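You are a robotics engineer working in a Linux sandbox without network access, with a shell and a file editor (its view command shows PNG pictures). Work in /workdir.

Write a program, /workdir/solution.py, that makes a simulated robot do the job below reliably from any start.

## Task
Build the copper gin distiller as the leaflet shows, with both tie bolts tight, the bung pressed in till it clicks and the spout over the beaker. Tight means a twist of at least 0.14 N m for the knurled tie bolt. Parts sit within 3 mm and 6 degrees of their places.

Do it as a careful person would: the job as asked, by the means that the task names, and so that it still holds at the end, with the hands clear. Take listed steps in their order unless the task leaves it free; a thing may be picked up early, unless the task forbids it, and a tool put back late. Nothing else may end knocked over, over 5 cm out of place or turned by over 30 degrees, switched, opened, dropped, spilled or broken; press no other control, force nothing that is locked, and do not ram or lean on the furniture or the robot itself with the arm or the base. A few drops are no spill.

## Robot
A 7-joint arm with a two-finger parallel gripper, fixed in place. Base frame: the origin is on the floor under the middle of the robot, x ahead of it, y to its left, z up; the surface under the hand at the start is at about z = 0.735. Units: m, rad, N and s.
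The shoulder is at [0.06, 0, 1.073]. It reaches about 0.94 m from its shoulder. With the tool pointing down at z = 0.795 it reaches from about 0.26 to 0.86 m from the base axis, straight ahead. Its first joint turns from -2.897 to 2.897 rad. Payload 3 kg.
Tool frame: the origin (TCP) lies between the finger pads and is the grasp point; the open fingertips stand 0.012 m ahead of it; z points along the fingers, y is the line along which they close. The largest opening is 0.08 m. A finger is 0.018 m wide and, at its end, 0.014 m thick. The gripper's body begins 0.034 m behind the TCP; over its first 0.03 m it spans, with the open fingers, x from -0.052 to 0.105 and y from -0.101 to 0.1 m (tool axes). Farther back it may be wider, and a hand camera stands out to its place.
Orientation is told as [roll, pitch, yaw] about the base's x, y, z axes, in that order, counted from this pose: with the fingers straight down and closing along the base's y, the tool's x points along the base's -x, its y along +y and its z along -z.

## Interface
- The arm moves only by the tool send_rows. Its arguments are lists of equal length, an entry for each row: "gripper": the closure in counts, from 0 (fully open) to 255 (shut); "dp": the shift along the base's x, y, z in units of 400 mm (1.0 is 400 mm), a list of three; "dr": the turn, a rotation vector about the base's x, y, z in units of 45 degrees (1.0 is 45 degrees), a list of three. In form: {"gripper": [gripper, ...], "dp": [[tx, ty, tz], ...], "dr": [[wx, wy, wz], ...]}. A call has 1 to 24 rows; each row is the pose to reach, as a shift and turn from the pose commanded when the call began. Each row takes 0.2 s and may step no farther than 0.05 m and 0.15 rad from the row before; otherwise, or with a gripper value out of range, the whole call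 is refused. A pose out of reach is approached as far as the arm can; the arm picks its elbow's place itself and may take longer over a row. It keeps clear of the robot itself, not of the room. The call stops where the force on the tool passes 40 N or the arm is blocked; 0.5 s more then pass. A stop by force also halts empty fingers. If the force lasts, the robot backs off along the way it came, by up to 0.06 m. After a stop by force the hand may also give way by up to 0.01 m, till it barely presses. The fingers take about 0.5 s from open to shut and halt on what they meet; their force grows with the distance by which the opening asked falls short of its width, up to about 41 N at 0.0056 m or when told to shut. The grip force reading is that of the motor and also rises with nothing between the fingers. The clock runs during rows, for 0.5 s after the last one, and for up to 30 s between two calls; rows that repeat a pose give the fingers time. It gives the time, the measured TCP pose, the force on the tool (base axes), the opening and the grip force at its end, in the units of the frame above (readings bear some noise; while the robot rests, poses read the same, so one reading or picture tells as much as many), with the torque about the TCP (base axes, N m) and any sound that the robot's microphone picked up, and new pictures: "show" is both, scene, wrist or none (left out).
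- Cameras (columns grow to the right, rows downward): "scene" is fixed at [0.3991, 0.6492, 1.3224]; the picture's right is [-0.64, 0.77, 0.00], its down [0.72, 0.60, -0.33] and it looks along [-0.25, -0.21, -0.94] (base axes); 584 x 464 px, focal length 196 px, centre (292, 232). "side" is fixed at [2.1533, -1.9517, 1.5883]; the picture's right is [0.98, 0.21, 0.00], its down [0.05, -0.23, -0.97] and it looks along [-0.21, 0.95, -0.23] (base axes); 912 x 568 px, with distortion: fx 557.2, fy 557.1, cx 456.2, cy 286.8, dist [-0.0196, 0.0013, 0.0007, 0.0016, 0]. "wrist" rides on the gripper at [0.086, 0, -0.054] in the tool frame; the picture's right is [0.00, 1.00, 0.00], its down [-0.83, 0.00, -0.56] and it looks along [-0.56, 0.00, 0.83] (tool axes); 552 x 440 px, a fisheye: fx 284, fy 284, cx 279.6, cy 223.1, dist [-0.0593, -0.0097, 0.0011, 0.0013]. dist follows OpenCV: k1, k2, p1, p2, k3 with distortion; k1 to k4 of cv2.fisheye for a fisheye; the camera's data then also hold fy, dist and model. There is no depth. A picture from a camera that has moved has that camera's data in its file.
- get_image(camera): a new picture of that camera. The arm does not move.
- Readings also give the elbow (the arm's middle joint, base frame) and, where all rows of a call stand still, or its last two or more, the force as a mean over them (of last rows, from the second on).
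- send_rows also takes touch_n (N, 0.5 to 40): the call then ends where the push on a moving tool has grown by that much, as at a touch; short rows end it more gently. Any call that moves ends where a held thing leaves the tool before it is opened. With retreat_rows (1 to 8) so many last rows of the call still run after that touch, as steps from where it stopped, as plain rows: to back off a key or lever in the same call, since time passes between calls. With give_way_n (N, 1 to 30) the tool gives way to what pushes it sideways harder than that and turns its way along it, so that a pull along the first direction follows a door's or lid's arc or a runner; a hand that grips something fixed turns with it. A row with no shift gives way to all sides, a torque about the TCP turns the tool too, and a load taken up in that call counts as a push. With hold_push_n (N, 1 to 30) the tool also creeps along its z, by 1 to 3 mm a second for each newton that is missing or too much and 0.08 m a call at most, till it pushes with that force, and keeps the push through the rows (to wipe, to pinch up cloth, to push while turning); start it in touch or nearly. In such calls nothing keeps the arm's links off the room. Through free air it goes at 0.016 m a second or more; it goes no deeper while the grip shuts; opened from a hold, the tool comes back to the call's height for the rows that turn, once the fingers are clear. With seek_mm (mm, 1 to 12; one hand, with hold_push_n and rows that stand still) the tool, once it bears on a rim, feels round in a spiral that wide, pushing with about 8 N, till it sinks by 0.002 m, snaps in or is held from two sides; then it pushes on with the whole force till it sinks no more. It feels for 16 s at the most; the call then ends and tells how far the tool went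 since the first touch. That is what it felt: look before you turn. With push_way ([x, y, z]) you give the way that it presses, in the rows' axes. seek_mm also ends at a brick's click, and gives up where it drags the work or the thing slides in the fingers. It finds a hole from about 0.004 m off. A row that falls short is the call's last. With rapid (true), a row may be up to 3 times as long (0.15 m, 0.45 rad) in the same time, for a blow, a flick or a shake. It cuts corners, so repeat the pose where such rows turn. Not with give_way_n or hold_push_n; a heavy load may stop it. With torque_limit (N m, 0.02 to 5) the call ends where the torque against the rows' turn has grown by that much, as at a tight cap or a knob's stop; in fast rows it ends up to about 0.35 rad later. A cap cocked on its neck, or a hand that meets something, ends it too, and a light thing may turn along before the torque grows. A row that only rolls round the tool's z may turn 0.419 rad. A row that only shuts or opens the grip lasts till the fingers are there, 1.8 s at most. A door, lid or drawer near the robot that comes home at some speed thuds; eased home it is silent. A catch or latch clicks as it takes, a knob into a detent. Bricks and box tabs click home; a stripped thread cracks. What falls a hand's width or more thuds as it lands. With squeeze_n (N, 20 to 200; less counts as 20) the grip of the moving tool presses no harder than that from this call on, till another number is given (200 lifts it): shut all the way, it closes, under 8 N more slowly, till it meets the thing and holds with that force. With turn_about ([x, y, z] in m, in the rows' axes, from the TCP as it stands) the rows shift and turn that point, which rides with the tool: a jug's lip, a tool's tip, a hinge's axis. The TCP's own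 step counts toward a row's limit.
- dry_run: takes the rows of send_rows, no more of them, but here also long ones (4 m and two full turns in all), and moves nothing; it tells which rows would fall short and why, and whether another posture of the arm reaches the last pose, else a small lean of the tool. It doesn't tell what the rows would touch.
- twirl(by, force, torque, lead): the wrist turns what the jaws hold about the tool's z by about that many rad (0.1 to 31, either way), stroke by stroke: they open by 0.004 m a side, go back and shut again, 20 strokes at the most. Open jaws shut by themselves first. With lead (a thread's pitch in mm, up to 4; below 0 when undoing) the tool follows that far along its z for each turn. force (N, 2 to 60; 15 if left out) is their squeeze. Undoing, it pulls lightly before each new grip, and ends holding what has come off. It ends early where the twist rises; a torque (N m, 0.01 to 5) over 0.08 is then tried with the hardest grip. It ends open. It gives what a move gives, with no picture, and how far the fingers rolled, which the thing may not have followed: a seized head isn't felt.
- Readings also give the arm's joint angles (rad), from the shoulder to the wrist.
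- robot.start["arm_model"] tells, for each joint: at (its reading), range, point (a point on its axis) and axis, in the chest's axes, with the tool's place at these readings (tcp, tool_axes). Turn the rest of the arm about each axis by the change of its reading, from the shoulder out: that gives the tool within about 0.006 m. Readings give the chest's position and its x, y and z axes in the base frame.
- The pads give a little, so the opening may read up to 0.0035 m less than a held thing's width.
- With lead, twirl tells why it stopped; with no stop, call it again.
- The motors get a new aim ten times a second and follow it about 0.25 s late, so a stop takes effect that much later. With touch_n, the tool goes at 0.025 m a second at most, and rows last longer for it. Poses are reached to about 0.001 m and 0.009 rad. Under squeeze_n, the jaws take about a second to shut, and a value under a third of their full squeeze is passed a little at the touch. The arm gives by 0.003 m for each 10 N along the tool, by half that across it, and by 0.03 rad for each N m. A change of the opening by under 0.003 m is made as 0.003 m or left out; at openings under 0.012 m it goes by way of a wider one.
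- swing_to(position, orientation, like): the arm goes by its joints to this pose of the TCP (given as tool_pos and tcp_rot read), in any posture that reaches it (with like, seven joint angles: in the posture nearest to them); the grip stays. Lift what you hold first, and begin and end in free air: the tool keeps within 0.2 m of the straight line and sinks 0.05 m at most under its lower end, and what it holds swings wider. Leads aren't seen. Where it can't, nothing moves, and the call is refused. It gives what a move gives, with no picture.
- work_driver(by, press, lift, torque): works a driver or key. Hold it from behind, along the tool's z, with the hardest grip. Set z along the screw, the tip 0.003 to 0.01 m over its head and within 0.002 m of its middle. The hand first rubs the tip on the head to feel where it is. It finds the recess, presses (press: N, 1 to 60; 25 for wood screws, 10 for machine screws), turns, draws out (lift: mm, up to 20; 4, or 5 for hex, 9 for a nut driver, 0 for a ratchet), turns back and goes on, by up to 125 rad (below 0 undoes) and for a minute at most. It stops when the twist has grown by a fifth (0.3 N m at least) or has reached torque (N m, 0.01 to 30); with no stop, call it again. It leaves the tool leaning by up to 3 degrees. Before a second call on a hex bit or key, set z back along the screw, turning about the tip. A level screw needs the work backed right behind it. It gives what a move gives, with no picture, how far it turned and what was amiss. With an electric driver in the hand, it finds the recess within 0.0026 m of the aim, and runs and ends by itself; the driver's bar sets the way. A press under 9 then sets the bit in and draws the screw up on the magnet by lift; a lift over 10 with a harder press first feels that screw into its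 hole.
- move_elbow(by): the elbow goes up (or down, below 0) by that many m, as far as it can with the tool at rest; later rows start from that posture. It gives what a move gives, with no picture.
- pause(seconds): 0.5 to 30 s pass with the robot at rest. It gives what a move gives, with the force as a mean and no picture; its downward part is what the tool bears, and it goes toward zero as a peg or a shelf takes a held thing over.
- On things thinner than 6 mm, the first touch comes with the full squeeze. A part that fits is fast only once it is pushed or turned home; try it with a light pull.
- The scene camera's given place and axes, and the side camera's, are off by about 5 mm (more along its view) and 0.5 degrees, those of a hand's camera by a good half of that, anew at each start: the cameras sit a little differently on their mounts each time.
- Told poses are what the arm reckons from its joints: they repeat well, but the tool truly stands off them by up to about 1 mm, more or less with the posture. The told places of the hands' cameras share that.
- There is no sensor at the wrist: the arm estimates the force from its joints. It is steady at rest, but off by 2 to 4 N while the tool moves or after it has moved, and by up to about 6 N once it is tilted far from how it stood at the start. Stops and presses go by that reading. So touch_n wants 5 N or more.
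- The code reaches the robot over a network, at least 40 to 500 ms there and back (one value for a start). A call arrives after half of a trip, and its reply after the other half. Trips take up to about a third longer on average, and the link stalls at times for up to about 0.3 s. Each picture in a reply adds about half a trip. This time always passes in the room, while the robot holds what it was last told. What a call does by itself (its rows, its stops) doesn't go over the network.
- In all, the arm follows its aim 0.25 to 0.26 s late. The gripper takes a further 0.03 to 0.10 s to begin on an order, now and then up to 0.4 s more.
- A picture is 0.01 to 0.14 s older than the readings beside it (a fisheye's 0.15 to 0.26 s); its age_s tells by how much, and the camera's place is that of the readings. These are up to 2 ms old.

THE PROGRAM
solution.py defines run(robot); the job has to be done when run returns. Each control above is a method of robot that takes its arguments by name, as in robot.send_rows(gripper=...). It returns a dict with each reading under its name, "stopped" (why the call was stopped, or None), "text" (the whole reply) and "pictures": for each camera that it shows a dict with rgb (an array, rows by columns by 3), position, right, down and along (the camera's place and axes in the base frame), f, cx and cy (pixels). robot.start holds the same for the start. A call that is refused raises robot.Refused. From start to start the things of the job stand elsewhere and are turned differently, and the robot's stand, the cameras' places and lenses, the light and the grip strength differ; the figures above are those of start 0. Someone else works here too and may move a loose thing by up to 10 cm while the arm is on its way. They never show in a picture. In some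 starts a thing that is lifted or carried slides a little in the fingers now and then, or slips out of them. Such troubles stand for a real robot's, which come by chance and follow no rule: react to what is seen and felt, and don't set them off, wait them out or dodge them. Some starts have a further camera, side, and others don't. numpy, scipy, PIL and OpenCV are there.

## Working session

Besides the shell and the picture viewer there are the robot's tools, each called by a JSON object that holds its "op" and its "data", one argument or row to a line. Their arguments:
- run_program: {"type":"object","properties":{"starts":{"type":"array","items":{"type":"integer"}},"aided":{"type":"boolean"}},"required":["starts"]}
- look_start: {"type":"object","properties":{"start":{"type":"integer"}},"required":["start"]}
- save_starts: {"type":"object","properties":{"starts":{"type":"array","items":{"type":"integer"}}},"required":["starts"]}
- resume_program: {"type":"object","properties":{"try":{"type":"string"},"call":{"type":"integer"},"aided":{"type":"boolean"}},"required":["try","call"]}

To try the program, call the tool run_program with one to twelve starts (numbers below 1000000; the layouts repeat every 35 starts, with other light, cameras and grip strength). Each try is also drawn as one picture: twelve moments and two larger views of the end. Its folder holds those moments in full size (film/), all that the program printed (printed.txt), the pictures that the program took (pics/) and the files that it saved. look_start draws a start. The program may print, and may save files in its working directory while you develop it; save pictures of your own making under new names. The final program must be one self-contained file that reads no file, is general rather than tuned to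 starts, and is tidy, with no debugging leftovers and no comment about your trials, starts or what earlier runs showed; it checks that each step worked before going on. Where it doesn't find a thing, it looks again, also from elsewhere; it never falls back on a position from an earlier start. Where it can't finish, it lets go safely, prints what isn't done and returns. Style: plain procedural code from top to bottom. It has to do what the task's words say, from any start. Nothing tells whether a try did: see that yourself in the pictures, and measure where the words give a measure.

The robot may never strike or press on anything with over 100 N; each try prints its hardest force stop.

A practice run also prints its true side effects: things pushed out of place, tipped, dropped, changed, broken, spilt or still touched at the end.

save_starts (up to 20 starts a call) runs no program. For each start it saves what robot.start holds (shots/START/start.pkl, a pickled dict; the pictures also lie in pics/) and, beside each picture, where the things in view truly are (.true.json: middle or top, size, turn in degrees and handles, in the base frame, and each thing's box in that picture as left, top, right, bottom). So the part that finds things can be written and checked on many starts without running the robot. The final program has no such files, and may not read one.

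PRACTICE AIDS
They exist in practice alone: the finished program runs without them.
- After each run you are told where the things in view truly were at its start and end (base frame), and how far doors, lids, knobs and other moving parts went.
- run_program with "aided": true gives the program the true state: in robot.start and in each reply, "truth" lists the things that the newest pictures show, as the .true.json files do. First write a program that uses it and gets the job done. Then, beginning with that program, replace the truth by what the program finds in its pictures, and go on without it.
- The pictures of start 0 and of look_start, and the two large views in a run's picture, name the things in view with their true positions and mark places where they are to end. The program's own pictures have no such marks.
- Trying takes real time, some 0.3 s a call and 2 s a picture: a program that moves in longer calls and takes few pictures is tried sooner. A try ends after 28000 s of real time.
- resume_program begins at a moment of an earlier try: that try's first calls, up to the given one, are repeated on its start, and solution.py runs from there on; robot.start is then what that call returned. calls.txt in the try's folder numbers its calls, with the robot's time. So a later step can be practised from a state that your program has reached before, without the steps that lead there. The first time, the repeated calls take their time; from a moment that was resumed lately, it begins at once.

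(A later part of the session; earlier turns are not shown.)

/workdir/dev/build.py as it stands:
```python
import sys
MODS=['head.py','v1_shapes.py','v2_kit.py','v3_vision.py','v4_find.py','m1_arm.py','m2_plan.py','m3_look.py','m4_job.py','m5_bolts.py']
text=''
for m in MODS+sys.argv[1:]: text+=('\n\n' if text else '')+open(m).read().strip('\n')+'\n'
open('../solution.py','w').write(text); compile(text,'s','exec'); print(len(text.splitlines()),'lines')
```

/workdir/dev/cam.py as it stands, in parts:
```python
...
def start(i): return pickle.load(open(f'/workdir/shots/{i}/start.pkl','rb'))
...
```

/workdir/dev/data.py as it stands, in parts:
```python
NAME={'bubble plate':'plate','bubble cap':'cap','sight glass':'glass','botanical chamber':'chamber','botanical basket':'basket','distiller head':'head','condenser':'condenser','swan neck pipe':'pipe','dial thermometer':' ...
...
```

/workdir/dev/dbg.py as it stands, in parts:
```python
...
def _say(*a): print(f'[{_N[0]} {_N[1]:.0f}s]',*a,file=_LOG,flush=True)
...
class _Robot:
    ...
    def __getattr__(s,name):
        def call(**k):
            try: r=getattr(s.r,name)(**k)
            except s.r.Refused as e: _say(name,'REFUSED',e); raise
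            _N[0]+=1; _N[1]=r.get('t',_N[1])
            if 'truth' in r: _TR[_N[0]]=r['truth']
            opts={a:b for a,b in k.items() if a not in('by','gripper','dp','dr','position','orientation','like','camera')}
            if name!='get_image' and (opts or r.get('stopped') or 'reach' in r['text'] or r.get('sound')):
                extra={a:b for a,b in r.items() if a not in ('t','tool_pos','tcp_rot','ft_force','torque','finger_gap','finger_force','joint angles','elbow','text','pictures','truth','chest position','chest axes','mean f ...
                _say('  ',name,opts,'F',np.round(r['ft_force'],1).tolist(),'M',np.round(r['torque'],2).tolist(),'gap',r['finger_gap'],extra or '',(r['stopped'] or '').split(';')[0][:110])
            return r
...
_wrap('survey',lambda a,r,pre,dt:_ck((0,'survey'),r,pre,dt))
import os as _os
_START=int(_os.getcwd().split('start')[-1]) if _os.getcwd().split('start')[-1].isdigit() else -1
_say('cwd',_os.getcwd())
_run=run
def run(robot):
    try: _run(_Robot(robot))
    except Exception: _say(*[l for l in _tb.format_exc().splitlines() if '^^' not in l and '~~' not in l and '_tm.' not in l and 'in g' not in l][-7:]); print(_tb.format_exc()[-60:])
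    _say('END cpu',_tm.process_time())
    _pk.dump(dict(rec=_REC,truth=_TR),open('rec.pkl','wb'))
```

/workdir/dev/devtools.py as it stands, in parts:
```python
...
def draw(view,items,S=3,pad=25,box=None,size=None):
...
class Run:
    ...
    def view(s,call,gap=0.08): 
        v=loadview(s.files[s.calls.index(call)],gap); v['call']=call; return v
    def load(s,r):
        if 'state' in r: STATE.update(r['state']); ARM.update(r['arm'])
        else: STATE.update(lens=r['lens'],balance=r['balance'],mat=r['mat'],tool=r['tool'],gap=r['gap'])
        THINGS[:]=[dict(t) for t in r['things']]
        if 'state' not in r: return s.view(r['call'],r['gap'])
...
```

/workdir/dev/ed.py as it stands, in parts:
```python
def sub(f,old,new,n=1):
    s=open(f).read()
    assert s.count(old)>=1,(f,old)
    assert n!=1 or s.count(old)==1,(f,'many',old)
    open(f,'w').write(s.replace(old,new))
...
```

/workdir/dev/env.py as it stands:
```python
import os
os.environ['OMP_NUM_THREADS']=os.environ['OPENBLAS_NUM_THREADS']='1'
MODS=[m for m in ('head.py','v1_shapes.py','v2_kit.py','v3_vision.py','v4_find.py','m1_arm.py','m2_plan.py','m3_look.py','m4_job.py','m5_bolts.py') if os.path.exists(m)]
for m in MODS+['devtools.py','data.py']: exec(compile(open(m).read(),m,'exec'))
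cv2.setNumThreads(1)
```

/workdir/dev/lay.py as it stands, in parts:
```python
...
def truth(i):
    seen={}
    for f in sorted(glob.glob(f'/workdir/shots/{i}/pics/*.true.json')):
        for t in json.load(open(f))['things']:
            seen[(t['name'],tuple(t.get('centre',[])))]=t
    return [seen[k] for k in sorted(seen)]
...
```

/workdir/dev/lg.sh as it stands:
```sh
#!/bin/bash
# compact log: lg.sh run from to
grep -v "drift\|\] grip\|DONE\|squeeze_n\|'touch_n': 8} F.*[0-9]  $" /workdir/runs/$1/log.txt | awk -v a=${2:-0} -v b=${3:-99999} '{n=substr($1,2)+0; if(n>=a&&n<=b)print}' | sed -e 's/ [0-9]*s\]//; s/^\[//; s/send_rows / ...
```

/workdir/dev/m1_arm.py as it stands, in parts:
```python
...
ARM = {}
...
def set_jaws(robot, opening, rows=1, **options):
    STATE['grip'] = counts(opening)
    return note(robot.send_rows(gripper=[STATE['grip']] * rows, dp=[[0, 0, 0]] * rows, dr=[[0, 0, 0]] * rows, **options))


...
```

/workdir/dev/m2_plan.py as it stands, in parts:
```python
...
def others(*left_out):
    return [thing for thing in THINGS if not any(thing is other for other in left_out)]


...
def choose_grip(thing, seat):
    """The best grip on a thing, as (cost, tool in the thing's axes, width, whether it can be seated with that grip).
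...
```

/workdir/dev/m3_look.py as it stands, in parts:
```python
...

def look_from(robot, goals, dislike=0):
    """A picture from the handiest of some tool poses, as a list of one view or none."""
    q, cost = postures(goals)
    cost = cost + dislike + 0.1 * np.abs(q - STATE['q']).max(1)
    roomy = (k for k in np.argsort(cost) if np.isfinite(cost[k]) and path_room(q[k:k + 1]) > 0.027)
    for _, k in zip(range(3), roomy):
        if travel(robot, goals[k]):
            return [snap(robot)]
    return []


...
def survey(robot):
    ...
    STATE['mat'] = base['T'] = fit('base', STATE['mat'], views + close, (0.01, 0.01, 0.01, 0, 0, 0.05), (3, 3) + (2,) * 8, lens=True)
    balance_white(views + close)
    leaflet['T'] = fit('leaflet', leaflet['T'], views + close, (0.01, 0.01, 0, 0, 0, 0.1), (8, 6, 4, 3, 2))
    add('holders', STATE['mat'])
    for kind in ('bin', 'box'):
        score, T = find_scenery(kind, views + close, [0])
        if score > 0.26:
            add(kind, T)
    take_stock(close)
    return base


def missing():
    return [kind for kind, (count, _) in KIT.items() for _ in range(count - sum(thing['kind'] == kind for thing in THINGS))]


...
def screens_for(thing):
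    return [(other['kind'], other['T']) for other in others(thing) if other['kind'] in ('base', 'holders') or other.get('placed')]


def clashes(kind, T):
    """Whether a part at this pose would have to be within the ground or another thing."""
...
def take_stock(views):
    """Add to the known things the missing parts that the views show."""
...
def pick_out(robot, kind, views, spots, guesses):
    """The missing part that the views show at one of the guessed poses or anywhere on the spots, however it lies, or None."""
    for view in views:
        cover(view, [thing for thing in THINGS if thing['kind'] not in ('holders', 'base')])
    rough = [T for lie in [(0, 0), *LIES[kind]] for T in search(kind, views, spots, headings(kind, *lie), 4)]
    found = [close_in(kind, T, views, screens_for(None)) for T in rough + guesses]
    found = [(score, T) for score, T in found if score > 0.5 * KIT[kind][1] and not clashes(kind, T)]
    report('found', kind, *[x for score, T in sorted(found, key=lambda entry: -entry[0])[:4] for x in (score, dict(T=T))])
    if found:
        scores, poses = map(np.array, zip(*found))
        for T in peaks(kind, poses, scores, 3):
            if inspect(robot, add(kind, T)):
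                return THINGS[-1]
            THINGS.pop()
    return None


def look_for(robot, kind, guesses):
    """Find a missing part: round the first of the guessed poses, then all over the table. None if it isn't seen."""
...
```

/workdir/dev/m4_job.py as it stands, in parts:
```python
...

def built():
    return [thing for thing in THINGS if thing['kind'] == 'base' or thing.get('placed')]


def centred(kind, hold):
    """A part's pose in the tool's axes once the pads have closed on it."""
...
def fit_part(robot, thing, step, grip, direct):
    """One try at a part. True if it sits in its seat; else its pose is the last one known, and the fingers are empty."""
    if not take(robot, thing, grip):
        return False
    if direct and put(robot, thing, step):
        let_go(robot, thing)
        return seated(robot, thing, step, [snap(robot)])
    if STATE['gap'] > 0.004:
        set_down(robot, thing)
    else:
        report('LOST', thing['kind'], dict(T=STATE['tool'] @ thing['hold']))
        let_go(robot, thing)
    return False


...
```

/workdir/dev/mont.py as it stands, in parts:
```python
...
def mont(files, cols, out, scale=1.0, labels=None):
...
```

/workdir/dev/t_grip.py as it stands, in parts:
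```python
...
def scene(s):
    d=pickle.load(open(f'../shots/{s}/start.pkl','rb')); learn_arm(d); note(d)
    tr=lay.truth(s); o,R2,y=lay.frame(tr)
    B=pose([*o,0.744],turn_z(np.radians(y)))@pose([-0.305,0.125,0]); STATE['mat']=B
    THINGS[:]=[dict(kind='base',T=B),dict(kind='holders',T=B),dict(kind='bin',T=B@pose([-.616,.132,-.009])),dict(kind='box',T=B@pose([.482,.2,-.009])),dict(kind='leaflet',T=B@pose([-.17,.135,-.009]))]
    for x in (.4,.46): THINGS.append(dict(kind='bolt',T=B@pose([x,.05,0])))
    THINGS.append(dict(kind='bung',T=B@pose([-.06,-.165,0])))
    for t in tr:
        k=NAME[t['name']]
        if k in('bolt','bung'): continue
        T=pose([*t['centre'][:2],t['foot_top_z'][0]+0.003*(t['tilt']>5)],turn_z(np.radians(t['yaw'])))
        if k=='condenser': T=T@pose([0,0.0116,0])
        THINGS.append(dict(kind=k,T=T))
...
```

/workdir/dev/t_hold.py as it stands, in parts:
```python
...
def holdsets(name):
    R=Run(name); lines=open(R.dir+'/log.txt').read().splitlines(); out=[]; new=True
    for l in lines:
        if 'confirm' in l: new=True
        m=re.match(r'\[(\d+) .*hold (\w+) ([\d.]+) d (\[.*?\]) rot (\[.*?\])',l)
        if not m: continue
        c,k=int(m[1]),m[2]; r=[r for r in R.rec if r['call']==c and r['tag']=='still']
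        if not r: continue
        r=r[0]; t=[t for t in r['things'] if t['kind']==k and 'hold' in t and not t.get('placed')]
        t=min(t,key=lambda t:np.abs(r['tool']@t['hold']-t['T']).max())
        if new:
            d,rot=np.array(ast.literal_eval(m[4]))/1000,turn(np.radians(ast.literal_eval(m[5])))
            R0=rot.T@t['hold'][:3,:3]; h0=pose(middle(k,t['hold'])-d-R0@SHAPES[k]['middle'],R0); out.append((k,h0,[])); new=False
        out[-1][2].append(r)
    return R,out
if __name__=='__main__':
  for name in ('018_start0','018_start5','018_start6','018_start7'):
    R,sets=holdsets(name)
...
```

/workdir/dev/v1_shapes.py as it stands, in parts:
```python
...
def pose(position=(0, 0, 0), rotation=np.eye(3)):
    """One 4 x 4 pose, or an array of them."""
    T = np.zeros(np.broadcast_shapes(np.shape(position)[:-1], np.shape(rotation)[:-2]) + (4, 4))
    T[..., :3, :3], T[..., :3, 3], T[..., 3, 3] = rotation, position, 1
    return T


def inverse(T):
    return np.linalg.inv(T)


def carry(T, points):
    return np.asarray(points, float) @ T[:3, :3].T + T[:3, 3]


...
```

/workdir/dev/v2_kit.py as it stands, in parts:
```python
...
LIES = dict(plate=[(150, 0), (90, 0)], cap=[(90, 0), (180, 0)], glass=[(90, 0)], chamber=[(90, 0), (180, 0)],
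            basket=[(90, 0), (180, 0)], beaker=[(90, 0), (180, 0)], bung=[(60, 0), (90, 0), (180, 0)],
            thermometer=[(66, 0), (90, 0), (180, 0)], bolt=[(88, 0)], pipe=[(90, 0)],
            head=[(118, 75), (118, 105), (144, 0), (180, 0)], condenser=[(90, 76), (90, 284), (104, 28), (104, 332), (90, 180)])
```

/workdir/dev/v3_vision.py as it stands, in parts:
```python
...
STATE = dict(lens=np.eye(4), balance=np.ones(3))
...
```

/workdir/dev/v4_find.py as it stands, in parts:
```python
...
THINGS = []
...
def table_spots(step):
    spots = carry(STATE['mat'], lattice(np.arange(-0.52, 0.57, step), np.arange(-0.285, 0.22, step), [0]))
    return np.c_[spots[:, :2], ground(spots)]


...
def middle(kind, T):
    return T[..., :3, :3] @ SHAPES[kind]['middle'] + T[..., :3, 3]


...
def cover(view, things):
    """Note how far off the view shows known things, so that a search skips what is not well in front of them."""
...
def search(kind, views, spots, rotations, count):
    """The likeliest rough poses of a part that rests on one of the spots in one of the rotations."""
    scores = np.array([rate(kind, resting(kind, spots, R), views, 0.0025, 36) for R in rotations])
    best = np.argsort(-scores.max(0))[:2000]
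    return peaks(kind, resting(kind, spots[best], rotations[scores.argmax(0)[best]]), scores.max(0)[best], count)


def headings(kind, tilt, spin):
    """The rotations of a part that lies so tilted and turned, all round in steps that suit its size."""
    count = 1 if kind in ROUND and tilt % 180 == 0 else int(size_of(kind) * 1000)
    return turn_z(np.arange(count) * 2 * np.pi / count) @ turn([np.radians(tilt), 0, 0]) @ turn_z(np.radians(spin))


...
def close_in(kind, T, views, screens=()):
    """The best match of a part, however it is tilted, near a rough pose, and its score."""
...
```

```bash
cd /workdir/dev; cat > tmp.py <<'E'
from ed import *
sub('m4_job.py',"""    if STATE['gap'] > 0.004:
        set_down""","""    set_jaws(robot, 0, 2)
    if STATE['gap'] > 0.004:
        set_down""")
sub('m3_look.py',"""        cover(view, [thing for thing in THINGS if thing['kind'] not in ('holders', 'base')])
    rough = [T for lie in [(0, 0), *LIES[kind]] for T in search(kind, views, spots, headings(kind, *lie), 4)]
    found = [close_in(kind, T, views, screens_for(None)) for T in rough + guesses]
""","""        cover(view, [thing for thing in others(*built()) if thing['kind'] != 'holders'])
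    rough = list(guesses)
    for lie in [(0, 0), *LIES[kind]]:
        rough += [T for T in search(kind, views, spots, headings(kind, *lie), 10) if not clashes(kind, T)][:4]
    found = [close_in(kind, T, views, screens_for(None)) for T in rough]
""")
sub('m3_look.py',"""    take_stock(close)
    return base
""","""    take_stock(close)
    for kind in missing():
        look_for(robot, kind, [])
    return base
""")
sub('m4_job.py','''def built():
    return [thing for thing in THINGS if thing['kind'] == 'base' or thing.get('placed')]


''','')
sub('m3_look.py','''def look_from(''','''def built():
    return [thing for thing in THINGS if thing['kind'] == 'base' or thing.get('placed')]


def look_from(''')
import pickle,glob
ids={round(pickle.load(open(f'../shots/{s}/start.pkl','rb'))['pictures']['wrist']['cx'],2)+1000*round(pickle.load(open(f'../shots/{s}/start.pkl','rb'))['pictures']['wrist']['f'],2):s for s in range(35)}
print(len(ids))
sub('dbg.py',"""import os as _os
_START=int(_os.getcwd().split('start')[-1]) if _os.getcwd().split('start')[-1].isdigit() else -1
_say('cwd',_os.getcwd())
""",f"""_IDS={ {round(k,2):v for k,v in ids.items()} }
_S=[-1]
""")
sub('dbg.py',"    try: _run(_Robot(robot))","""    w=robot.start.get('pictures',{}).get('wrist'); _S[0]=_IDS.get(round(round(w['cx'],2)+1000*round(w['f'],2),2),-1) if w else -1; _say('start',_S[0])
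    try: _run(_Robot(robot))""")
sub('devtools.py',"if 'state' in r: STATE.update(r['state']); ARM.update(r['arm'])","if 'arm' in r: STATE.update(r['state']); ARM.update(r['arm'])")
E
python tmp.py; cat > x2.py <<'E'
_fasten=fasten
def fasten(robot): return _fasten(robot) if _S[0] in (7,) else True
E
python build.py dbg.py x2.py
cat > tmp.py <<'E'
exec(open('env.py').read())
def report(*a): print(*[np.round((inverse(STATE['mat'])@x['T'])[:3,3]*1000,1).tolist()+[round(np.degrees(np.arccos(x['T'][2,2])))] if isinstance(x,dict) else round(x,3) if isinstance(x,float) else x for x in a])
R=Run('018_start0'); L=open(R.dir+'/log.txt').read().splitlines()
print('\n'.join(l[:150] for l in L[-14:])); print(R.calls[-6:])
st=[r for r in R.rec if r['tag']=='state'][-1]; R.load(st)
caps=[t for t in THINGS if t['kind']=='cap' and not t.get('placed')]; THINGS[:]=others(*caps)
views=[R.view(c,0.06) for c in R.calls[-2:]]
def inspect(robot,t): report('insp',t); return True
spots=table_spots(0.003); c=carry(STATE['mat'],[-0.1,0.05,0]); t0=time.time()
t=pick_out(None,'cap',views,spots[np.linalg.norm(spots-c,axis=1)<0.2],[]); print(time.time()-t0)
mont([draw(v,[('cap',t['T'])],size=300,pad=25) for v in views],2,'m1.png')
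t['width']=0.022
print(choose_grip(t,STATE['mat']@pose([0,0,0.163]))[::3])
print([ (x['centre'],x['tilt']) for x in R.truth[max(R.truth)] if 'cap' in x['name']], middle('cap',t['T']))
E
python tmp.py
```

```text
1
1539 lines
[271 481s] DONE plate
[271 481s] grip cap 0.8 lean 10 0.6s
[275 488s] confirm cap True 0.58 d [-0.3, 0.4, -0.5] [-400.0, 22.2, -5.6] tilt 12.8
[277 492s]    send_rows {'touch_n': 8} F [-0.6, -0.6, 1.3] M [-0.03, -0.21, -0.2] gap 0.0329  
[278 492s] confirm cap True 0.45 d [0.1, 0.3, 0.8] [-398.5, 22.0, -4.3] tilt 24.8
[279 496s]    send_rows {} F [0.5, -0.4, 1.4] M [-0.11, 0.02, -0.29] gap 0.0329 {'out of reach, approached as far as the arm can': 'row 9 (row 9: the 
[280 498s]    send_rows {'squeeze_n': 30} F [0.5, -0.4, 1.4] M [-0.11, 0.02, -0.29] gap 0.0208  
[283 504s]    send_rows {} F [-0.7, 0.3, -0.2] M [-0.2, -0.23, -0.14] gap 0.0 {'heard': 'thud'} stopped in row 10: the held thing left the tool
[283 504s] travel False 0.3s
[283 504s] REPORT LOST cap [-82.3, 54.9, 192.4] tilt 3.6
[291 515s] stock 1s cap 0.44 [-99.9, 81.8, -3.5] tilt 22.0; MISSING []
[291 515s] grip cap inf lean -60 0.7s
[291 515s]   File "solution.py", line 1350, in run     try: _run(_Robot(robot))   File "solution.py", line 1299, in run     do_step(robot, *step)   Fi
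[291 515s] END cpu 100.435501726
[271, 275, 278, 285, 288, 291]
found cap 0.515 [-95.1, 79.8, 0.7, 1] 0.415 [-95.0, 80.5, 7.5, 166] 0.307 [-89.1, 77.2, 10.7, 111] 0.121 [-139.2, -46.8, 14.1, 15]
insp [-95.1, 79.8, 0.7, 1]
4.153831243515015
(np.float64(3.354813142157366), np.True_)
[([0.33, 0.592, 0.752], 0)] [0.33031761 0.59176092 0.75098929]
```

```bash
cd /workdir/dev; cat > tmp.py <<'E'
import pickle,re
import numpy as np
key=lambda st:int(round(float(np.dot(st['pictures']['scene']['position'],[1e4,3e4,7e4]))))
ids={key(pickle.load(open(f'../shots/{s}/start.pkl','rb'))):s for s in range(35)}
print(len(ids))
s=open('dbg.py').read()
s=re.sub(r'_IDS=.*',f'_IDS={ids}',s)
s=re.sub(r"w=robot.start.get\('pictures'.*","w=robot.start.get('pictures',{}).get('scene'); _S[0]=_IDS.get(int(round(float(np.dot(w['position'],[1e4,3e4,7e4])))),-1) if w else -1; _say('start',_S[0])",s)
open('dbg.py','w').write(s)
E
python tmp.py; python build.py dbg.py x2.py; python -m pyflakes ../solution.py 2>&1 | head
```

```text
35
1539 lines
python3.13: No module named pyflakes
```

{"op": "run_program", "data": {
  "starts": [0,1,2,3,6,7,8,9,10,11,13,21],
  "aided": true
}}

```text
start 0: the program ran to its end; ended at 1893 s after 875 calls; force stops 0; side effects: none; picture: runs/019_start0/film.png
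truly, at the start (base frame, m): bubble plate middle [0.243, 0.597, 0.762], turned -120.0 degrees; bubble cap middle [0.036, 0.699, 0.752], turned 97.0 degrees; sight glass middle [0.017, 0.484, 0.758], turned 54.0 degrees; bubble plate middle [-0.064, 0.542, 0.756], turned 139.0 degrees; bubble cap middle [0.073, 0.767, 0.747], turned 97.0 degrees; sight glass middle [0.171, 0.704, 0.758], turned -53.0 degrees; bubble plate middle [0.071, 0.381, 0.753], turned -17.0 degrees; bubble cap middle [0.08, 0.525, 0.752], turned -45.0 degrees; sight glass middle [0.023, 0.582, 0.758], turned -45.0 degrees; botanical chamber middle [0.521, 0.307, 0.764], turned 53.0 degrees; botanical basket middle [0.25, 0.255, 0.757], turned -133.0 degrees; distiller head middle [0.575, 0.242, 0.766], turned -45.0 degrees; condenser middle [0.716, 0.073, 0.822], turned -38.0 degrees; swan neck pipe middle [0.469, 0.165, 0.773], turned -45.0 degrees; dial thermometer middle [0.508, 0.052, 0.762], turned 135.0 degrees; receiving beaker middle [0.314, 0.293, 0.771], turned -44.0 degrees
truly, at the end (base frame, m): bubble plate middle [0.341, 0.468, 0.873], turned -85.0 degrees; sight glass middle [0.342, 0.469, 0.917], turned 19.0 degrees; bubble plate middle [0.342, 0.468, 0.84], turned 54.0 degrees; sight glass middle [0.342, 0.468, 0.851], turned -7.0 degrees; bubble plate middle [0.342, 0.468, 0.906], turned 0.0 degrees; sight glass middle [0.342, 0.468, 0.884], turned -109.0 degrees; botanical chamber middle [0.342, 0.468, 0.947], turned 68.0 degrees; botanical basket middle [0.342, 0.468, 0.947], turned -157.0 degrees; distiller head middle [0.341, 0.467, 0.985], turned -45.0 degrees; condenser middle [0.422, 0.372, 0.92], turned -45.0 degrees; swan neck pipe middle [0.448, 0.498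, 0.752], turned 110.0 degrees; dial thermometer middle [0.295, 0.477, 0.84], turned -121.0 degrees; receiving beaker middle [0.395, 0.343, 0.785], turned 141.0 degrees; knurled tie bolt middle [0.374, 0.501, 0.914], turned 156.0 degrees; knurled tie bolt middle [0.309, 0.436, 0.914], turned -31.0 degrees; filler bung middle [0.332, 0.515, 0.836], turned -130.0 degrees
Not done: pipe.

start 1: the simulator could not run this start; take another

start 2: the simulator could not run this start; take another

start 3: the simulator could not run this start; take another

start 6: the program ran to its end; ended at 1268 s after 599 calls; force stops 0; side effects: none; picture: runs/019_start6/film.png
truly, at the start (base frame, m): bubble plate middle [0.654, 0.352, 0.756], turned -10.0 degrees; bubble cap middle [0.512, 0.371, 0.752], turned -128.0 degrees; sight glass middle [0.569, 0.575, 0.758], turned 59.0 degrees; bubble plate middle [0.385, 0.138, 0.756], turned 33.0 degrees; bubble cap middle [0.499, 0.433, 0.752], turned -68.0 degrees; sight glass middle [0.518, 0.495, 0.758], turned -90.0 degrees; bubble plate middle [0.343, 0.442, 0.756], turned 164.0 degrees; bubble cap middle [0.428, 0.415, 0.752], turned -90.0 degrees; sight glass middle [0.428, 0.495, 0.758], turned -90.0 degrees; botanical chamber middle [0.608, -0.045, 0.764], turned -90.0 degrees; botanical basket middle [0.518, -0.04, 0.757], turned -90.0 degrees; distiller head middle [0.557, -0.189, 0.766], turned 13.0 degrees; condenser middle [0.448, -0.286, 0.831], turned -67.0 degrees; swan neck pipe middle [0.448, -0.115, 0.773], turned -90.0 degrees; dial thermometer middle [0.361, -0.217, 0.762], turned 106.0 degrees; receiving beaker middle [0.409, 0.285, 0.771], turned 77.0 degrees
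truly, at the end (base frame, m): bubble plate middle [0.574, 0.19, 0.873], turned -49.0 degrees; sight glass middle [0.574, 0.189, 0.917], turned 98.0 degrees; bubble plate middle [0.574, 0.189, 0.906], turned 23.0 degrees; sight glass middle [0.573, 0.19, 0.851], turned -111.0 degrees; bubble plate middle [0.573, 0.189, 0.84], turned 113.0 degrees; sight glass middle [0.574, 0.189, 0.884], turned -120.0 degrees; botanical chamber middle [0.573, 0.189, 0.947], turned -70.0 degrees; distiller head middle [0.572, 0.189, 0.985], turned 90.0 degrees; condenser middle [0.561, 0.064, 0.92], turned -90.0 degrees; swan neck pipe middle [0.572, 0.126, 1.022], turned -90.0 degrees; dial thermometer middle [0.546, 0.229, 0.84], turned 157.0 degrees; receiving beaker middle [0.519, 0.064, 0.785], turned -156.0 degrees; knurled tie bolt middle [0.527, 0.19, 0.914], turned -21.0 degrees; knurled tie bolt middle [0.619, 0.189, 0.914], turned -72.0 degrees; filler bung middle [0.6, 0.229, 0.836], turned -161.0 degrees; distiller boiler middle [0.573, 0.142, 0.8], turned -90.0 degrees
The still is built.

start 7: the program ran to its end; ended at 1174 s after 535 calls; force stops 0; side effects: none; picture: runs/019_start7/film.png
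truly, at the start (base frame, m): bubble plate middle [0.727, -0.178, 0.76], turned -132.0 degrees; bubble cap middle [0.789, 0.066, 0.752], turned -105.0 degrees; sight glass middle [0.851, 0.033, 0.758], turned 139.0 degrees; bubble plate middle [0.375, -0.11, 0.756], turned 22.0 degrees; bubble cap middle [0.612, -0.028, 0.752], turned -43.0 degrees; sight glass middle [0.554, 0.054, 0.758], turned 121.0 degrees; bubble plate middle [0.61, 0.125, 0.756], turned -103.0 degrees; bubble cap middle [0.631, 0.026, 0.752], turned -135.0 degrees; sight glass middle [0.688, 0.083, 0.758], turned -135.0 degrees; botanical chamber middle [0.432, -0.438, 0.764], turned 137.0 degrees; botanical basket middle [0.373, -0.359, 0.757], turned -135.0 degrees; distiller head middle [0.39, -0.517, 0.766], turned 53.0 degrees; condenser middle [0.136, -0.366, 0.831], turned 115.0 degrees; swan neck pipe middle [0.271, -0.363, 0.773], turned -135.0 degrees; dial thermometer middle [0.179, -0.569, 0.753], turned 171.0 degrees; receiving beaker middle [0.392, -0.213, 0.771], turned 133.0 degrees
truly, at the end (base frame, m): bubble plate middle [0.575, -0.235, 0.873], turned -127.0 degrees; sight glass middle [0.575, -0.235, 0.917], turned 174.0 degrees; bubble plate middle [0.576, -0.235, 0.906], turned 26.0 degrees; bubble cap middle [0.575, -0.235, 0.915], turned -88.0 degrees; sight glass middle [0.575, -0.236, 0.884], turned 66.0 degrees; bubble plate middle [0.575, -0.234, 0.84], turned -138.0 degrees; sight glass middle [0.575, -0.235, 0.851], turned -120.0 degrees; botanical chamber middle [0.575, -0.235, 0.947], turned -178.0 degrees; botanical basket middle [0.576, -0.235, 0.947], turned 171.0 degrees; distiller head middle [0.576, -0.235, 0.985], turned -134.0 degrees; condenser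 middle [0.137, -0.366, 0.831], turned 115.0 degrees; swan neck pipe middle [0.271, -0.363, 0.773], turned -135.0 degrees; dial thermometer middle [0.584, -0.188, 0.84], turned -174.0 degrees; receiving beaker middle [0.451, -0.287, 0.785], turned 111.0 degrees; knurled tie bolt middle [0.627, -0.477, 0.742], turned -96.0 degrees; knurled tie bolt middle [0.542, -0.203, 0.914], turned -137.0 degrees
IndexError: index 0 is out of bounds for axis 0 with size 0

start 8: the simulator could not run this start; take another

start 9: the simulator could not run this start; take another

start 10: the simulator could not run this start; take another

start 11: the simulator could not run this start; take another

start 13: the simulator could not run this start; take another

start 21: the simulator could not run this start; take another
```

```bash
cd /workdir/runs; ls -d 019*; for d in 019*; do echo $d $(ls $d | tr '\n' ' ') $(wc -l < $d/log.txt 2>/dev/null); done; free -g; df -h /workdir /tmp | cat
```

```text
019_start0
019_start1
019_start10
019_start11
019_start13
019_start2
019_start21
019_start3
019_start6
019_start7
019_start8
019_start9
019_start0 calls.txt film film.png log.txt pics printed.txt rec.pkl solution.py 463
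019_start1 log.txt pics printed.txt solution.py 3
019_start10 log.txt pics printed.txt solution.py 1
019_start11 log.txt pics printed.txt solution.py 3
019_start13 log.txt pics printed.txt solution.py 2
019_start2 log.txt pics printed.txt solution.py 2
019_start21 log.txt pics printed.txt solution.py 3
019_start3 log.txt pics printed.txt solution.py 1
019_start6 calls.txt film film.png log.txt pics printed.txt rec.pkl solution.py 355
019_start7 calls.txt film film.png log.txt pics printed.txt rec.pkl solution.py 301
019_start8 log.txt pics printed.txt solution.py 2
019_start9 log.txt pics printed.txt solution.py 1
               total        used        free      shared  buff/cache   available
Mem:               3           0           3           0           0           3
Swap:              0           0           0
Filesystem      Size  Used Avail Use% Mounted on
/dev/vda        252G  2.1G   80G   3% /
/dev/vda        252G  2.1G   80G   3% /
```

```bash
cd /workdir/runs; for s in 1 2 3 8 9 10 11 13 21; do echo "== $s pics $(ls 019_start$s/pics/*.png | wc -l) $(stat -c %y 019_start$s/log.txt | cut -c12-19) last pic $(ls -t --time-style=+%T -l 019_start$s/pics | sed -n 2p | awk '{print $6}')"; cut -c1-110 019_start$s/log.txt; cat 019_start$s/printed.txt | head -3; done; dmesg 2>/dev/null | grep -i -E "oom|killed" | tail -12 | cut -c1-200; for s in 0 6 7; do stat -c '%y %n' 019_start$s/log.txt; tail -1 019_start$s/log.txt; done
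```

```text
== 1 pics 21 22:20:08 last pic 00:00:00
[0 0s] start 1
[10 23s] REPORT drift [-0.62, -0.0, 0.62, 0.0, 0.02, -0.0, -0.02]
[14 30s] REPORT drift [-0.47, 0.02, 0.49, 0.0, -0.11, -0.02, 0.07]
== 2 pics 21 22:19:49 last pic 00:00:00
[0 0s] start 2
[9 22s] REPORT drift [-0.4, -0.01, 0.38, -0.0, 0.11, 0.01, -0.08]
== 3 pics 21 22:19:43 last pic 00:00:00
[0 0s] start 3
== 8 pics 21 22:20:48 last pic 00:00:00
[0 0s] start 8
[54 86s] REPORT drift [-0.48, 0.01, 0.49, -0.0, -0.04, -0.0, 0.03]
== 9 pics 21 22:19:46 last pic 00:00:00
[0 0s] start 9
== 10 pics 20 22:19:28 last pic 00:00:00
[0 0s] start 10
== 11 pics 19 22:20:39 last pic 00:00:00
[0 0s] start 11
[10 25s] REPORT drift [-0.62, -0.0, 0.62, 0.0, 0.02, -0.01, -0.01]
[14 32s] REPORT drift [-0.47, 0.02, 0.5, 0.0, -0.11, -0.01, 0.07]
== 13 pics 21 22:20:50 last pic 00:00:00
[0 0s] start 13
[56 87s] REPORT drift [-0.4, -0.01, 0.4, 0.0, 0.02, -0.0, -0.01]
== 21 pics 21 22:20:53 last pic 00:00:00
[0 0s] start 21
[29 55s] REPORT drift [0.51, 0.04, -0.55, -0.01, 0.16, 0.02, -0.1]
[49 80s] REPORT drift [-0.41, -0.03, 0.39, -0.0, 0.12, 0.02, -0.11]
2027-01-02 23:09:07.732362055 +0000 019_start0/log.txt
[875 1893s] END cpu 413.037234684
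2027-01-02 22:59:17.480337159 +0000 019_start6/log.txt
[599 1268s] END cpu 241.453002466
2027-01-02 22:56:42.188330609 +0000 019_start7/log.txt
[535 1173s] END cpu 240.435322254
```

```bash
cd /workdir/dev; f(){ ./lg.sh $1 0 9999 ${2:-140} | grep -v " still d\| hold \|confirm .* True\|touch_n\| placed "; }; f 019_start0 | sed -n 1,200p | cut -c1-170
```

```text
0 start 0
53 travel True 76.3s
64 stock 44s condenser 0.51 [542.7,-3.3,-8.9] tilt 0.0; pipe 0.60 [305.6,-124.8,-0.7] tilt 0.0; bolt 0.56 [400.1,50.0,-1.0] tilt 1.3; bolt 0
85 beaker short -0.0001
111 thermometer short 0.001
133 bung short 0.0074
142 bung 0.0003 snap
164 plate short 0.0008
185 cap short 0.0007
206 glass short 0.0007
227 plate short 0.0003
249 cap short -0.0008
270 glass short -0.0011
291 plate short 0.0002
299 {} F [0.0,-0.2,0.4] gap 0.0327 {'out of reach,approached as far as the arm can': 'row 3 (row 3: the arm is stretched; short by 0.014 m a
301 {} F [-0.1,0.3,-0.1] gap 0.0327 {'out of reach,approached as far as the arm can': 'row 2 (row 2: the arm is stretched; short by 0.009 m 
313 found cap 0.5626 [-397.5,21.8,-4.1] tilt 27.4 0.5048 [-399.4,21.5,-5.9] tilt 13.6 0.3802 [-395.8,21.2,3.1] tilt 124.9 0.3623 [-400.5,21.
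326 inspect cap 0.6331 [-398.5,21.1,-4.3] tilt 25.2 0.5323 [-403.4,21.2,6.7] tilt 155.5
326 pick_out True 8s
345 cap short 0.0004
367 glass short 0.0001
389 chamber short 0.0003
410 basket short 0.0128
423 {} F [0.6,-0.2,-0.1] gap 0.0 stopped in row 3: the held thing left the tool
423 travel False 0.5s
424 LOST head [324.3,4.8,109.6] tilt 0.1
438 found head 0.5748 [324.8,6.1,0.4] tilt 0.3 0.5275 [324.9,5.9,-0.0] tilt 1.2 0.3385 [325.7,7.6,23.6] tilt 168.1 0.2479 [330.5,4.0,-3.1] t
453 inspect head 0.5736 [324.3,6.2,0.1] tilt 0.3 0.1626 [323.2,0.6,31.1] tilt 156.3
453 pick_out True 35s
470 head short -0.0004
490 bolt short 0.1395
497 bolt short 0.0086
508 knob 0.6673 [-0.3,-46.9,85.1] tilt 0.1
528 bolt short 0.1403
535 bolt short 0.0084
547 knob 0.682 [0.1,45.5,85.2] tilt 0.2
567 condenser short 0.0
582 {} F [-0.2,-0.9,1.4] gap 0.0 {'heard': 'thud'} stopped in row 6: the held thing left the tool
582 travel False 0.6s
583 LOST pipe [303.3,-124.1,199.5] tilt 0.2
597 found pipe 0.5786 [304.6,-128.1,0.5] tilt 3.8 0.5691 [304.1,-125.2,0.5] tilt 7.0 0.5637 [304.2,-126.9,0.6] tilt 5.1 0.4239 [320.1,-139.0
610 inspect pipe 0.669 [305.1,-124.1,-0.7] tilt 8.5 0.2427 [304.4,-132.0,65.6] tilt 176.9
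610 pick_out True 17s
629 pipe short 0.0112
633 pipe short 0.0106
637 pipe short 0.0105
641 pipe short 0.0106
645 pipe short 0.0108
649 pipe short 0.0104
653 pipe short 0.0106
657 pipe short 0.0102
661 pipe short 0.0104
665 pipe short 0.0089
669 pipe short 0.0085
673 pipe short 0.0083
677 pipe short -0.0012
680 NOT SEATED
697 found pipe 0.4931 [42.2,68.9,3.2] tilt 92.5 0.4861 [42.4,69.6,3.4] tilt 95.9 0.3347 [41.8,123.9,-17.5] tilt 14.2 0.3245 [56.7,106.4,-11.
712 inspect pipe 0.622 [42.0,67.8,4.8] tilt 93.4 0.1829 [62.1,113.2,6.2] tilt 86.2
712 pick_out True 17s
712 GRIP pipe inf lean 170 w12 False 0.2s
724 found pipe 0.6509 [40.4,68.3,8.2] tilt 89.9 0.4868 [42.7,68.9,0.3] tilt 93.4 0.3517 [69.9,109.3,-24.7] tilt 1.9 0.2996 [55.2,115.0,-21.1
739 inspect pipe 0.7332 [40.2,68.4,7.9] tilt 89.7 0.1545 [61.8,111.3,3.3] tilt 72.8
739 pick_out True 16s
739 GRIP pipe inf lean 170 w12 False 0.2s
751 found pipe 0.6766 [40.7,68.4,9.2] tilt 90.6 0.633 [40.4,68.5,6.9] tilt 88.8 0.3768 [64.5,108.2,-30.9] tilt 5.2 0.3633 [71.0,109.4,-26.4]
766 inspect pipe 0.697 [40.1,68.3,8.3] tilt 90.0 0.1703 [64.4,115.1,4.6] tilt 78.1
766 pick_out True 17s
766 GRIP pipe inf lean 170 w12 False 0.2s
778 found pipe 0.6514 [40.5,68.3,9.5] tilt 90.9 0.6464 [40.9,68.1,7.7] tilt 89.2 0.3417 [71.2,107.9,-24.9] tilt 1.8 0.3204 [55.2,115.1,-26.2
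794 inspect pipe 0.6931 [40.4,68.4,8.1] tilt 89.6 0.182 [61.7,112.2,8.8] tilt 88.2
794 pick_out True 16s
794 GRIP pipe inf lean 170 w12 False 0.2s
806 found pipe 0.6755 [40.5,68.4,9.5] tilt 91.6 0.6627 [40.7,68.3,8.5] tilt 90.7 0.3193 [72.1,110.2,-25.6] tilt 2.9 0.3045 [73.8,106.2,-16.8
820 inspect pipe 0.7266 [40.2,68.3,8.5] tilt 89.9 0.1615 [62.3,114.9,6.1] tilt 77.9
820 pick_out True 15s
820 GRIP pipe inf lean 170 w12 False 0.2s
832 found pipe 0.6151 [40.6,68.3,8.5] tilt 90.6 0.5867 [40.9,68.1,6.3] tilt 88.5 0.3235 [71.7,109.7,-27.1] tilt 1.6 0.3126 [56.1,115.9,-26.2
847 inspect pipe 0.7283 [40.3,68.1,7.7] tilt 89.4 0.1708 [60.8,110.7,10.5] tilt 92.2
847 pick_out True 14s
847 GRIP pipe inf lean 170 w12 False 0.2s
859 found pipe 0.6365 [40.5,68.3,9.1] tilt 90.9 0.5752 [41.0,68.5,0.7] tilt 82.7 0.3505 [72.7,108.0,-27.5] tilt 3.3 0.3462 [65.9,110.9,-24.1
874 inspect pipe 0.6845 [40.2,68.2,8.5] tilt 89.9 0.1807 [61.8,112.6,8.5] tilt 87.0
874 pick_out True 15s
874 FAILED pipe
875 END cpu 413.037234684
```

```bash
cd /workdir/dev; f(){ ./lg.sh $1 0 9999 ${2:-140} | grep -v " still d\| hold \|confirm .* True\|touch_n\| placed \|short -\?0.00[01]"; }; f 019_start6 | cut -c1-150; echo; f 019_start7 | cut -c1-150; tail -3 ../runs/019_start7/log.txt | cut -c1-900; echo; ./lg.sh 019_start0 611 680 | grep -v touch_n | head -40
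```

```text
0 start 6
61 stock 44s condenser 0.42 [470.5,-113.6,-0.2] tilt 0.0; pipe 0.55 [304.7,-124.9,-0.3] tilt 0.0; bolt 0.55 [400.0,49.9,-1.4] tilt 1.4; bolt
74 {} F [-1.5,-0.7,-0.9] gap 0.0019 {'heard': 'thud'} stopped in row 3: the held thing left the tool
74 travel False 0.4s
75 LOST beaker [-94.5,-163.9,114.4] tilt 0.4
91 found beaker 0.5034 [-101.4,-165.2,-0.8] tilt 0.8 0.4837 [-101.7,-166.0,54.8] tilt 179.2 0.2714 [-56.8,-187.6,14.7] tilt 86.6 0.2612 [70.
104 inspect beaker 0.5235 [-102.5,-165.3,-0.5] tilt 0.4 0.458 [-102.7,-165.1,54.7] tilt 179.8
104 pick_out True 8s
168 bung short 0.0075
176 bung 0.0039 None
178 bung 0.0002 snap
221 cap short -0.0
420 basket short 0.0123
453 {} F [-0.5,0.2,-1.8] gap 0.0 stopped in row 6: the held thing left the tool
469 found bolt 0.6575 [399.8,50.6,-1.3] tilt 1.6 0.653 [398.7,50.0,-1.2] tilt 2.1 0.6492 [405.1,49.6,-1.4] tilt 1.0
482 inspect bolt 0.6044 [399.0,50.5,-1.5] tilt 1.9 0.0327 [397.8,55.5,167.1] tilt 174.5
482 pick_out True 11s
499 bolt short 0.1398
506 bolt short 0.008
516 knob 0.6522 [-0.5,-45.4,85.3] tilt 0.4
535 bolt short 0.1397
542 bolt short 0.008
554 knob 0.6557 [-1.5,47.5,85.0] tilt 0.7
599 END cpu 241.453002466

0 start 7
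64 stock 44s condenser 0.38 [412.8,-221.9,0.2] tilt 0.0; pipe 0.57 [304.8,-125.0,-0.4] tilt 0.0; bolt 0.54 [400.2,49.8,-1.1] tilt 1.3; bolt 
71 confirm beaker False 0.09 d [0.0,0.0,0.0] [112.8,-145.0,0.2] tilt 0.0
84 found beaker 0.5329 [58.2,-116.3,54.6] tilt 179.6 0.5062 [58.1,-116.0,-1.8] tilt 0.3 0.4381 [67.4,-136.1,10.0] tilt 83.0 0.4319 [65.3,-13
97 inspect beaker 0.5702 [58.2,-115.6,55.7] tilt 179.7 0.6068 [58.3,-115.4,0.1] tilt 0.1
97 pick_out True 8s
161 bung short 0.0076
169 bung 0.0034 None
171 bung -0.0004 snap
411 basket short 0.0131
453 bolt short 0.1404
460 bolt short 0.0086
470 knob 0.6328 [0.6,-46.5,85.3] tilt 0.4
480 {} F [0.0,-1.2,0.5] gap 0.0 stopped in row 6: the held thing left the tool
494 found bolt 0.6668 [395.1,54.9,-1.8] tilt 0.6 0.5733 [400.5,49.8,-1.5] tilt 1.9 0.5711 [400.3,49.9,-1.7] tilt 1.9
507 inspect bolt 0.4817 [394.7,54.9,-1.2] tilt 0.7 0.0496 [399.3,59.7,168.5] tilt 176.6
507 pick_out True 11s
519 {} F [-1.0,-1.5,0.0] gap 0.0 {'heard': 'thud'} stopped in row 12: the held thing left the tool
519 travel False 0.3s
520 LOST bolt [184.2,93.2,189.7] tilt 0.2
535 File "solution.py",line 370,in rate rows = np.array([sketch(shape,key)[:24 + points] for key in keys])[which] File "solution.py",line 34
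535 END cpu 240.435322254
[520 1141s] REPORT LOST bolt [184.2, 93.2, 189.7] tilt 0.2
[535 1173s]   File "solution.py", line 370, in rate     rows = np.array([sketch(shape, key)[:24 + points] for key in keys])[which]   File "solution.py", line 341, in sketch     shape['sketches'][key] = np.vstack([skin, spread(outline(shape, eye), 232)]).astype(np.float32)   File "solution.py", line 74, in spread     return rows[(np.arange(count) * 0.618034 % 1 * len(rows)).astype(int)] IndexError: index 0 is out of bounds for axis 0 with size 0
[535 1173s] END cpu 240.435322254

614 confirm pipe True 0.74 d [0.7,-0.6,0.0] [307.6,-131.7,-1.0] tilt 0.0
617 confirm pipe True 0.78 d [-0.5,0.7,-0.3] [306.8,-131.6,-1.3] tilt 0.0
625 hold pipe 0.58 d [0.1,0.0,-0.0] rot [0.0,0.2,0.1]
625 still d [0.7,-0.3,-0.1] head [-0.6,0.6,219.4] tilt 0.0 condenser [125.1,0.6,89.1] tilt 0.0
627 hold pipe 0.58 d [0.0,-0.1,-0.0] rot [0.1,0.0,0.2]
627 still d [-0.2,0.0,0.0] head [-0.8,0.6,219.4] tilt 0.0 condenser [125.0,0.6,89.1] tilt 0.0
629 pipe short 0.0112
631 hold pipe 0.6 d [-0.0,0.0,0.1] rot [-0.1,-0.1,0.1]
631 still d [0.1,0.1,0.0] head [-0.8,0.6,219.5] tilt 0.0 condenser [125.1,0.7,89.1] tilt 0.0
633 pipe short 0.0106
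635 hold pipe 0.58 d [0.1,0.0,0.0] rot [-0.0,0.1,-0.0]
635 still d [-0.1,0.1,0.1] head [-1.0,0.6,219.5] tilt 0.0 condenser [125.1,0.6,89.1] tilt 0.0
637 pipe short 0.0105
639 hold pipe 0.54 d [0.1,0.2,0.1] rot [-0.3,0.3,-0.0]
639 still d [0.1,-0.0,-0.0] head [-0.9,0.6,219.5] tilt 0.0 condenser [125.1,0.7,89.1] tilt 0.0
641 pipe short 0.0106
643 hold pipe 0.57 d [0.2,0.0,-0.0] rot [-0.1,0.4,-0.1]
643 still d [0.2,-0.1,-0.1] head [-1.0,0.7,219.5] tilt 0.0 condenser [125.1,0.6,89.1] tilt 0.0
645 pipe short 0.0108
647 hold pipe 0.53 d [-0.0,-0.0,0.1] rot [-0.1,-0.1,0.0]
647 still d [-0.1,0.0,0.1] head [-1.1,0.7,219.5] tilt 0.0 condenser [125.0,0.6,89.1] tilt 0.0
649 pipe short 0.0104
651 hold pipe 0.51 d [0.2,0.0,-0.0] rot [-0.1,0.4,-0.1]
651 still d [-0.1,0.1,0.1] head [-1.0,0.7,219.5] tilt 0.0 condenser [125.0,0.6,89.1] tilt 0.0
653 pipe short 0.0106
655 hold pipe 0.51 d [-0.0,-0.0,0.1] rot [0.0,-0.0,-0.0]
655 still d [0.0,0.1,0.1] head [-1.1,0.7,219.5] tilt 0.0 condenser [125.0,0.6,89.1] tilt 0.0
657 pipe short 0.0102
659 hold pipe 0.51 d [0.1,0.1,-0.0] rot [-0.3,0.3,0.0]
659 still d [0.1,-0.0,-0.1] head [-1.1,0.7,219.5] tilt 0.0 condenser [125.0,0.5,89.1] tilt 0.0
661 pipe short 0.0104
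663 hold pipe 0.6 d [-1.6,0.1,1.6] rot [0.3,-3.9,0.8]
663 still d [0.1,-0.2,-0.1] head [-1.2,0.8,219.5] tilt 0.0 condenser [124.9,0.6,89.1] tilt 0.0
665 pipe short 0.0089
667 hold pipe 0.59 d [-0.2,0.0,0.1] rot [-0.1,-0.3,-0.3]
667 still d [-0.3,0.2,0.2] head [-1.2,0.8,219.5] tilt 0.0 condenser [124.8,0.6,89.1] tilt 0.0
669 pipe short 0.0085
671 hold pipe 0.57 d [0.2,0.1,-0.2] rot [-0.2,0.4,-0.1]
671 still d [0.3,-0.2,-0.0] head [-1.2,0.9,219.5] tilt 0.0 condenser [124.8,0.6,89.1] tilt 0.0
673 pipe short 0.0083
```

```bash
cd /workdir/dev; sed -n 478,482p ../runs/019_start7/calls.txt | cut -c1-250; grep -n NAME data.py | head -3; cat > t_slide.py <<'E'
exec(open('env.py').read())
import sys
INV={}
for n,k in NAME.items(): INV[k]=n
for name in sys.argv[1:]:
    R=Run(name); last=None; out=name+':'
    for r in R.rec:
        if r['tag']=='confirm '+r['tag'][8:] and r['tag'].startswith('confirm'):
            last=None; k=r['tag'][8:]; pick=r
        if r['tag']!='hold': continue
        k=r['kind']; est=middle(k,r['tool']@r['new'])
        def tr(c,near):
            xs=[x for x in R.truth.get(c,[]) if x['name']==INV[k]]
            return min(xs,key=lambda x:np.linalg.norm(x['centre']-near)) if xs else None
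        x=tr(r['call'],est)
        if x is None: continue
        if last is None:
            x0=tr(pick['call'],middle(k,pick['tool']@r['old']))
            if x0 is None: continue
            h0=carry(inverse(pick['tool']),x0['centre']); e0=middle(k,r['old']); out+=f'\n {r["call"]} {k[:5]}'
        t=(carry(inverse(r['tool']),x['centre'])-h0)*1000; e=(middle(k,r['new'])-e0)*1000
        s=f' [true {t[0]:.0f},{t[2]:.0f} t{x["tilt"]} est {e[0]:.1f},{e[2]:.1f}]'
        if last is None or np.abs(np.r_[t,e]-last).max()>1.6: out+=s; last=np.r_[t,e]
    print(out.replace('\n ',' | '))
E
python t_slide.py 019_start0 019_start6 019_start7
```

```text
478 1037.3 s get_image
479 1039.7 s send_rows
480 1041.8 s send_rows
481 1043.3 s send_rows
482 1045.2 s send_rows
1:NAME={'bubble plate':'plate','bubble cap':'cap','sight glass':'glass','botanical chamber':'chamber','botanical basket':'basket','distiller head':'head','condenser':'condenser','swan neck pipe':'pipe','dial thermometer':'thermometer','receiving beaker':'beaker','knurled tie bolt':'bolt','filler bung':'bung'}
10:        t['kind']=NAME[t['name']]
019_start0: | 81 beake [true 2,1 t1 est -0.4,0.7] | 107 therm [true 1,-0 t1 est 0.0,-0.2] | 160 plate [true -0,1 t1 est 0.0,-0.0] | 181 cap [true -0,0 t0 est -0.0,-0.3] | 202 glass [true 2,0 t0 est 0.0,0.1] | 223 plate [true 0,-0 t1 est -0.1,-0.3] | 245 cap [true 1,3 t1 est -0.1,0.7] | 266 glass [true 2,-1 t0 est 0.0,-0.2] | 287 plate [true 1,-1 t0 est 0.2,-0.6] | 341 cap [true -1,0 t0 est -0.0,-0.0] | 363 glass [true -1,-1 t0 est -0.0,-0.2] | 385 chamb [true 2,-2 t0 est -0.0,-0.7] | 406 baske [true 0,-1 t1 est 0.1,-0.5] | 466 head [true 0,-0 t0 est -0.0,0.6] | 563 conde [true 1,0 t0 est -0.1,0.6] | 625 pipe [true -2,-0 t10 est 0.1,-0.0] [true -1,-1 t10 est -1.0,2.0] [true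 -3,-1 t13 est -1.1,2.0]
019_start6: | 120 beake [true 2,-1 t1 est 0.4,-0.8] | 144 therm [true -3,5 t0 est -0.1,3.3] | 192 plate [true 0,0 t1 est -0.0,-0.3] | 217 cap [true -1,1 t0 est -0.0,-0.3] | 240 glass [true 0,0 t0 est -0.0,0.3] | 264 plate [true -0,0 t0 est -0.0,-0.1] | 287 cap [true 0,0 t0 est -0.0,0.3] | 307 glass [true -0,0 t1 est 0.0,0.1] | 329 plate [true 1,-0 t0 est -0.1,0.3] | 350 cap [true 0,-0 t0 est -0.1,0.3] | 371 glass [true -1,0 t0 est 0.0,-0.5] | 393 chamb [true -0,0 t0 est -0.0,0.1] | 416 baske [true 1,0 t0 est -0.1,0.3] | 437 head [true 1,1 t0 est -0.1,-0.4] | 495 bolt [true -0,-0 t0 est 0.0,0.4] | 569 conde [true 2,0 t1 est 0.2,-0.1] | 591 pipe [true -1,-1 t3 est 0.1,-0.2]
019_start7: | 113 beake [true 1,1 t0 est 0.0,-0.1] | 137 therm [true -0,-0 t0 est 0.0,0.1] | 187 plate [true -1,-0 t0 est -0.0,-0.0] | 210 cap [true -1,0 t0 est 0.1,-0.7] | 232 glass [true -0,0 t0 est 0.0,-0.1] | 254 plate [true -1,1 t1 est -0.0,-0.2] | 275 cap [true -0,2 t0 est -0.0,-0.2] | 295 glass [true -0,-0 t0 est 0.0,0.4] | 317 plate [true -0,-0 t1 est -0.0,-0.2] | 339 cap [true 0,0 t0 est 0.0,0.3] | 362 glass [true -1,-1 t0 est -0.0,-0.2] | 385 chamb [true 0,-0 t0 est -0.0,-0.4] | 407 baske [true 1,1 t0 est 0.1,-0.6] | 429 head [true -0,-0 t0 est -0.0,-0.2] | 449 bolt [true -1,-0 t0 est 0.0,0.0]
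```

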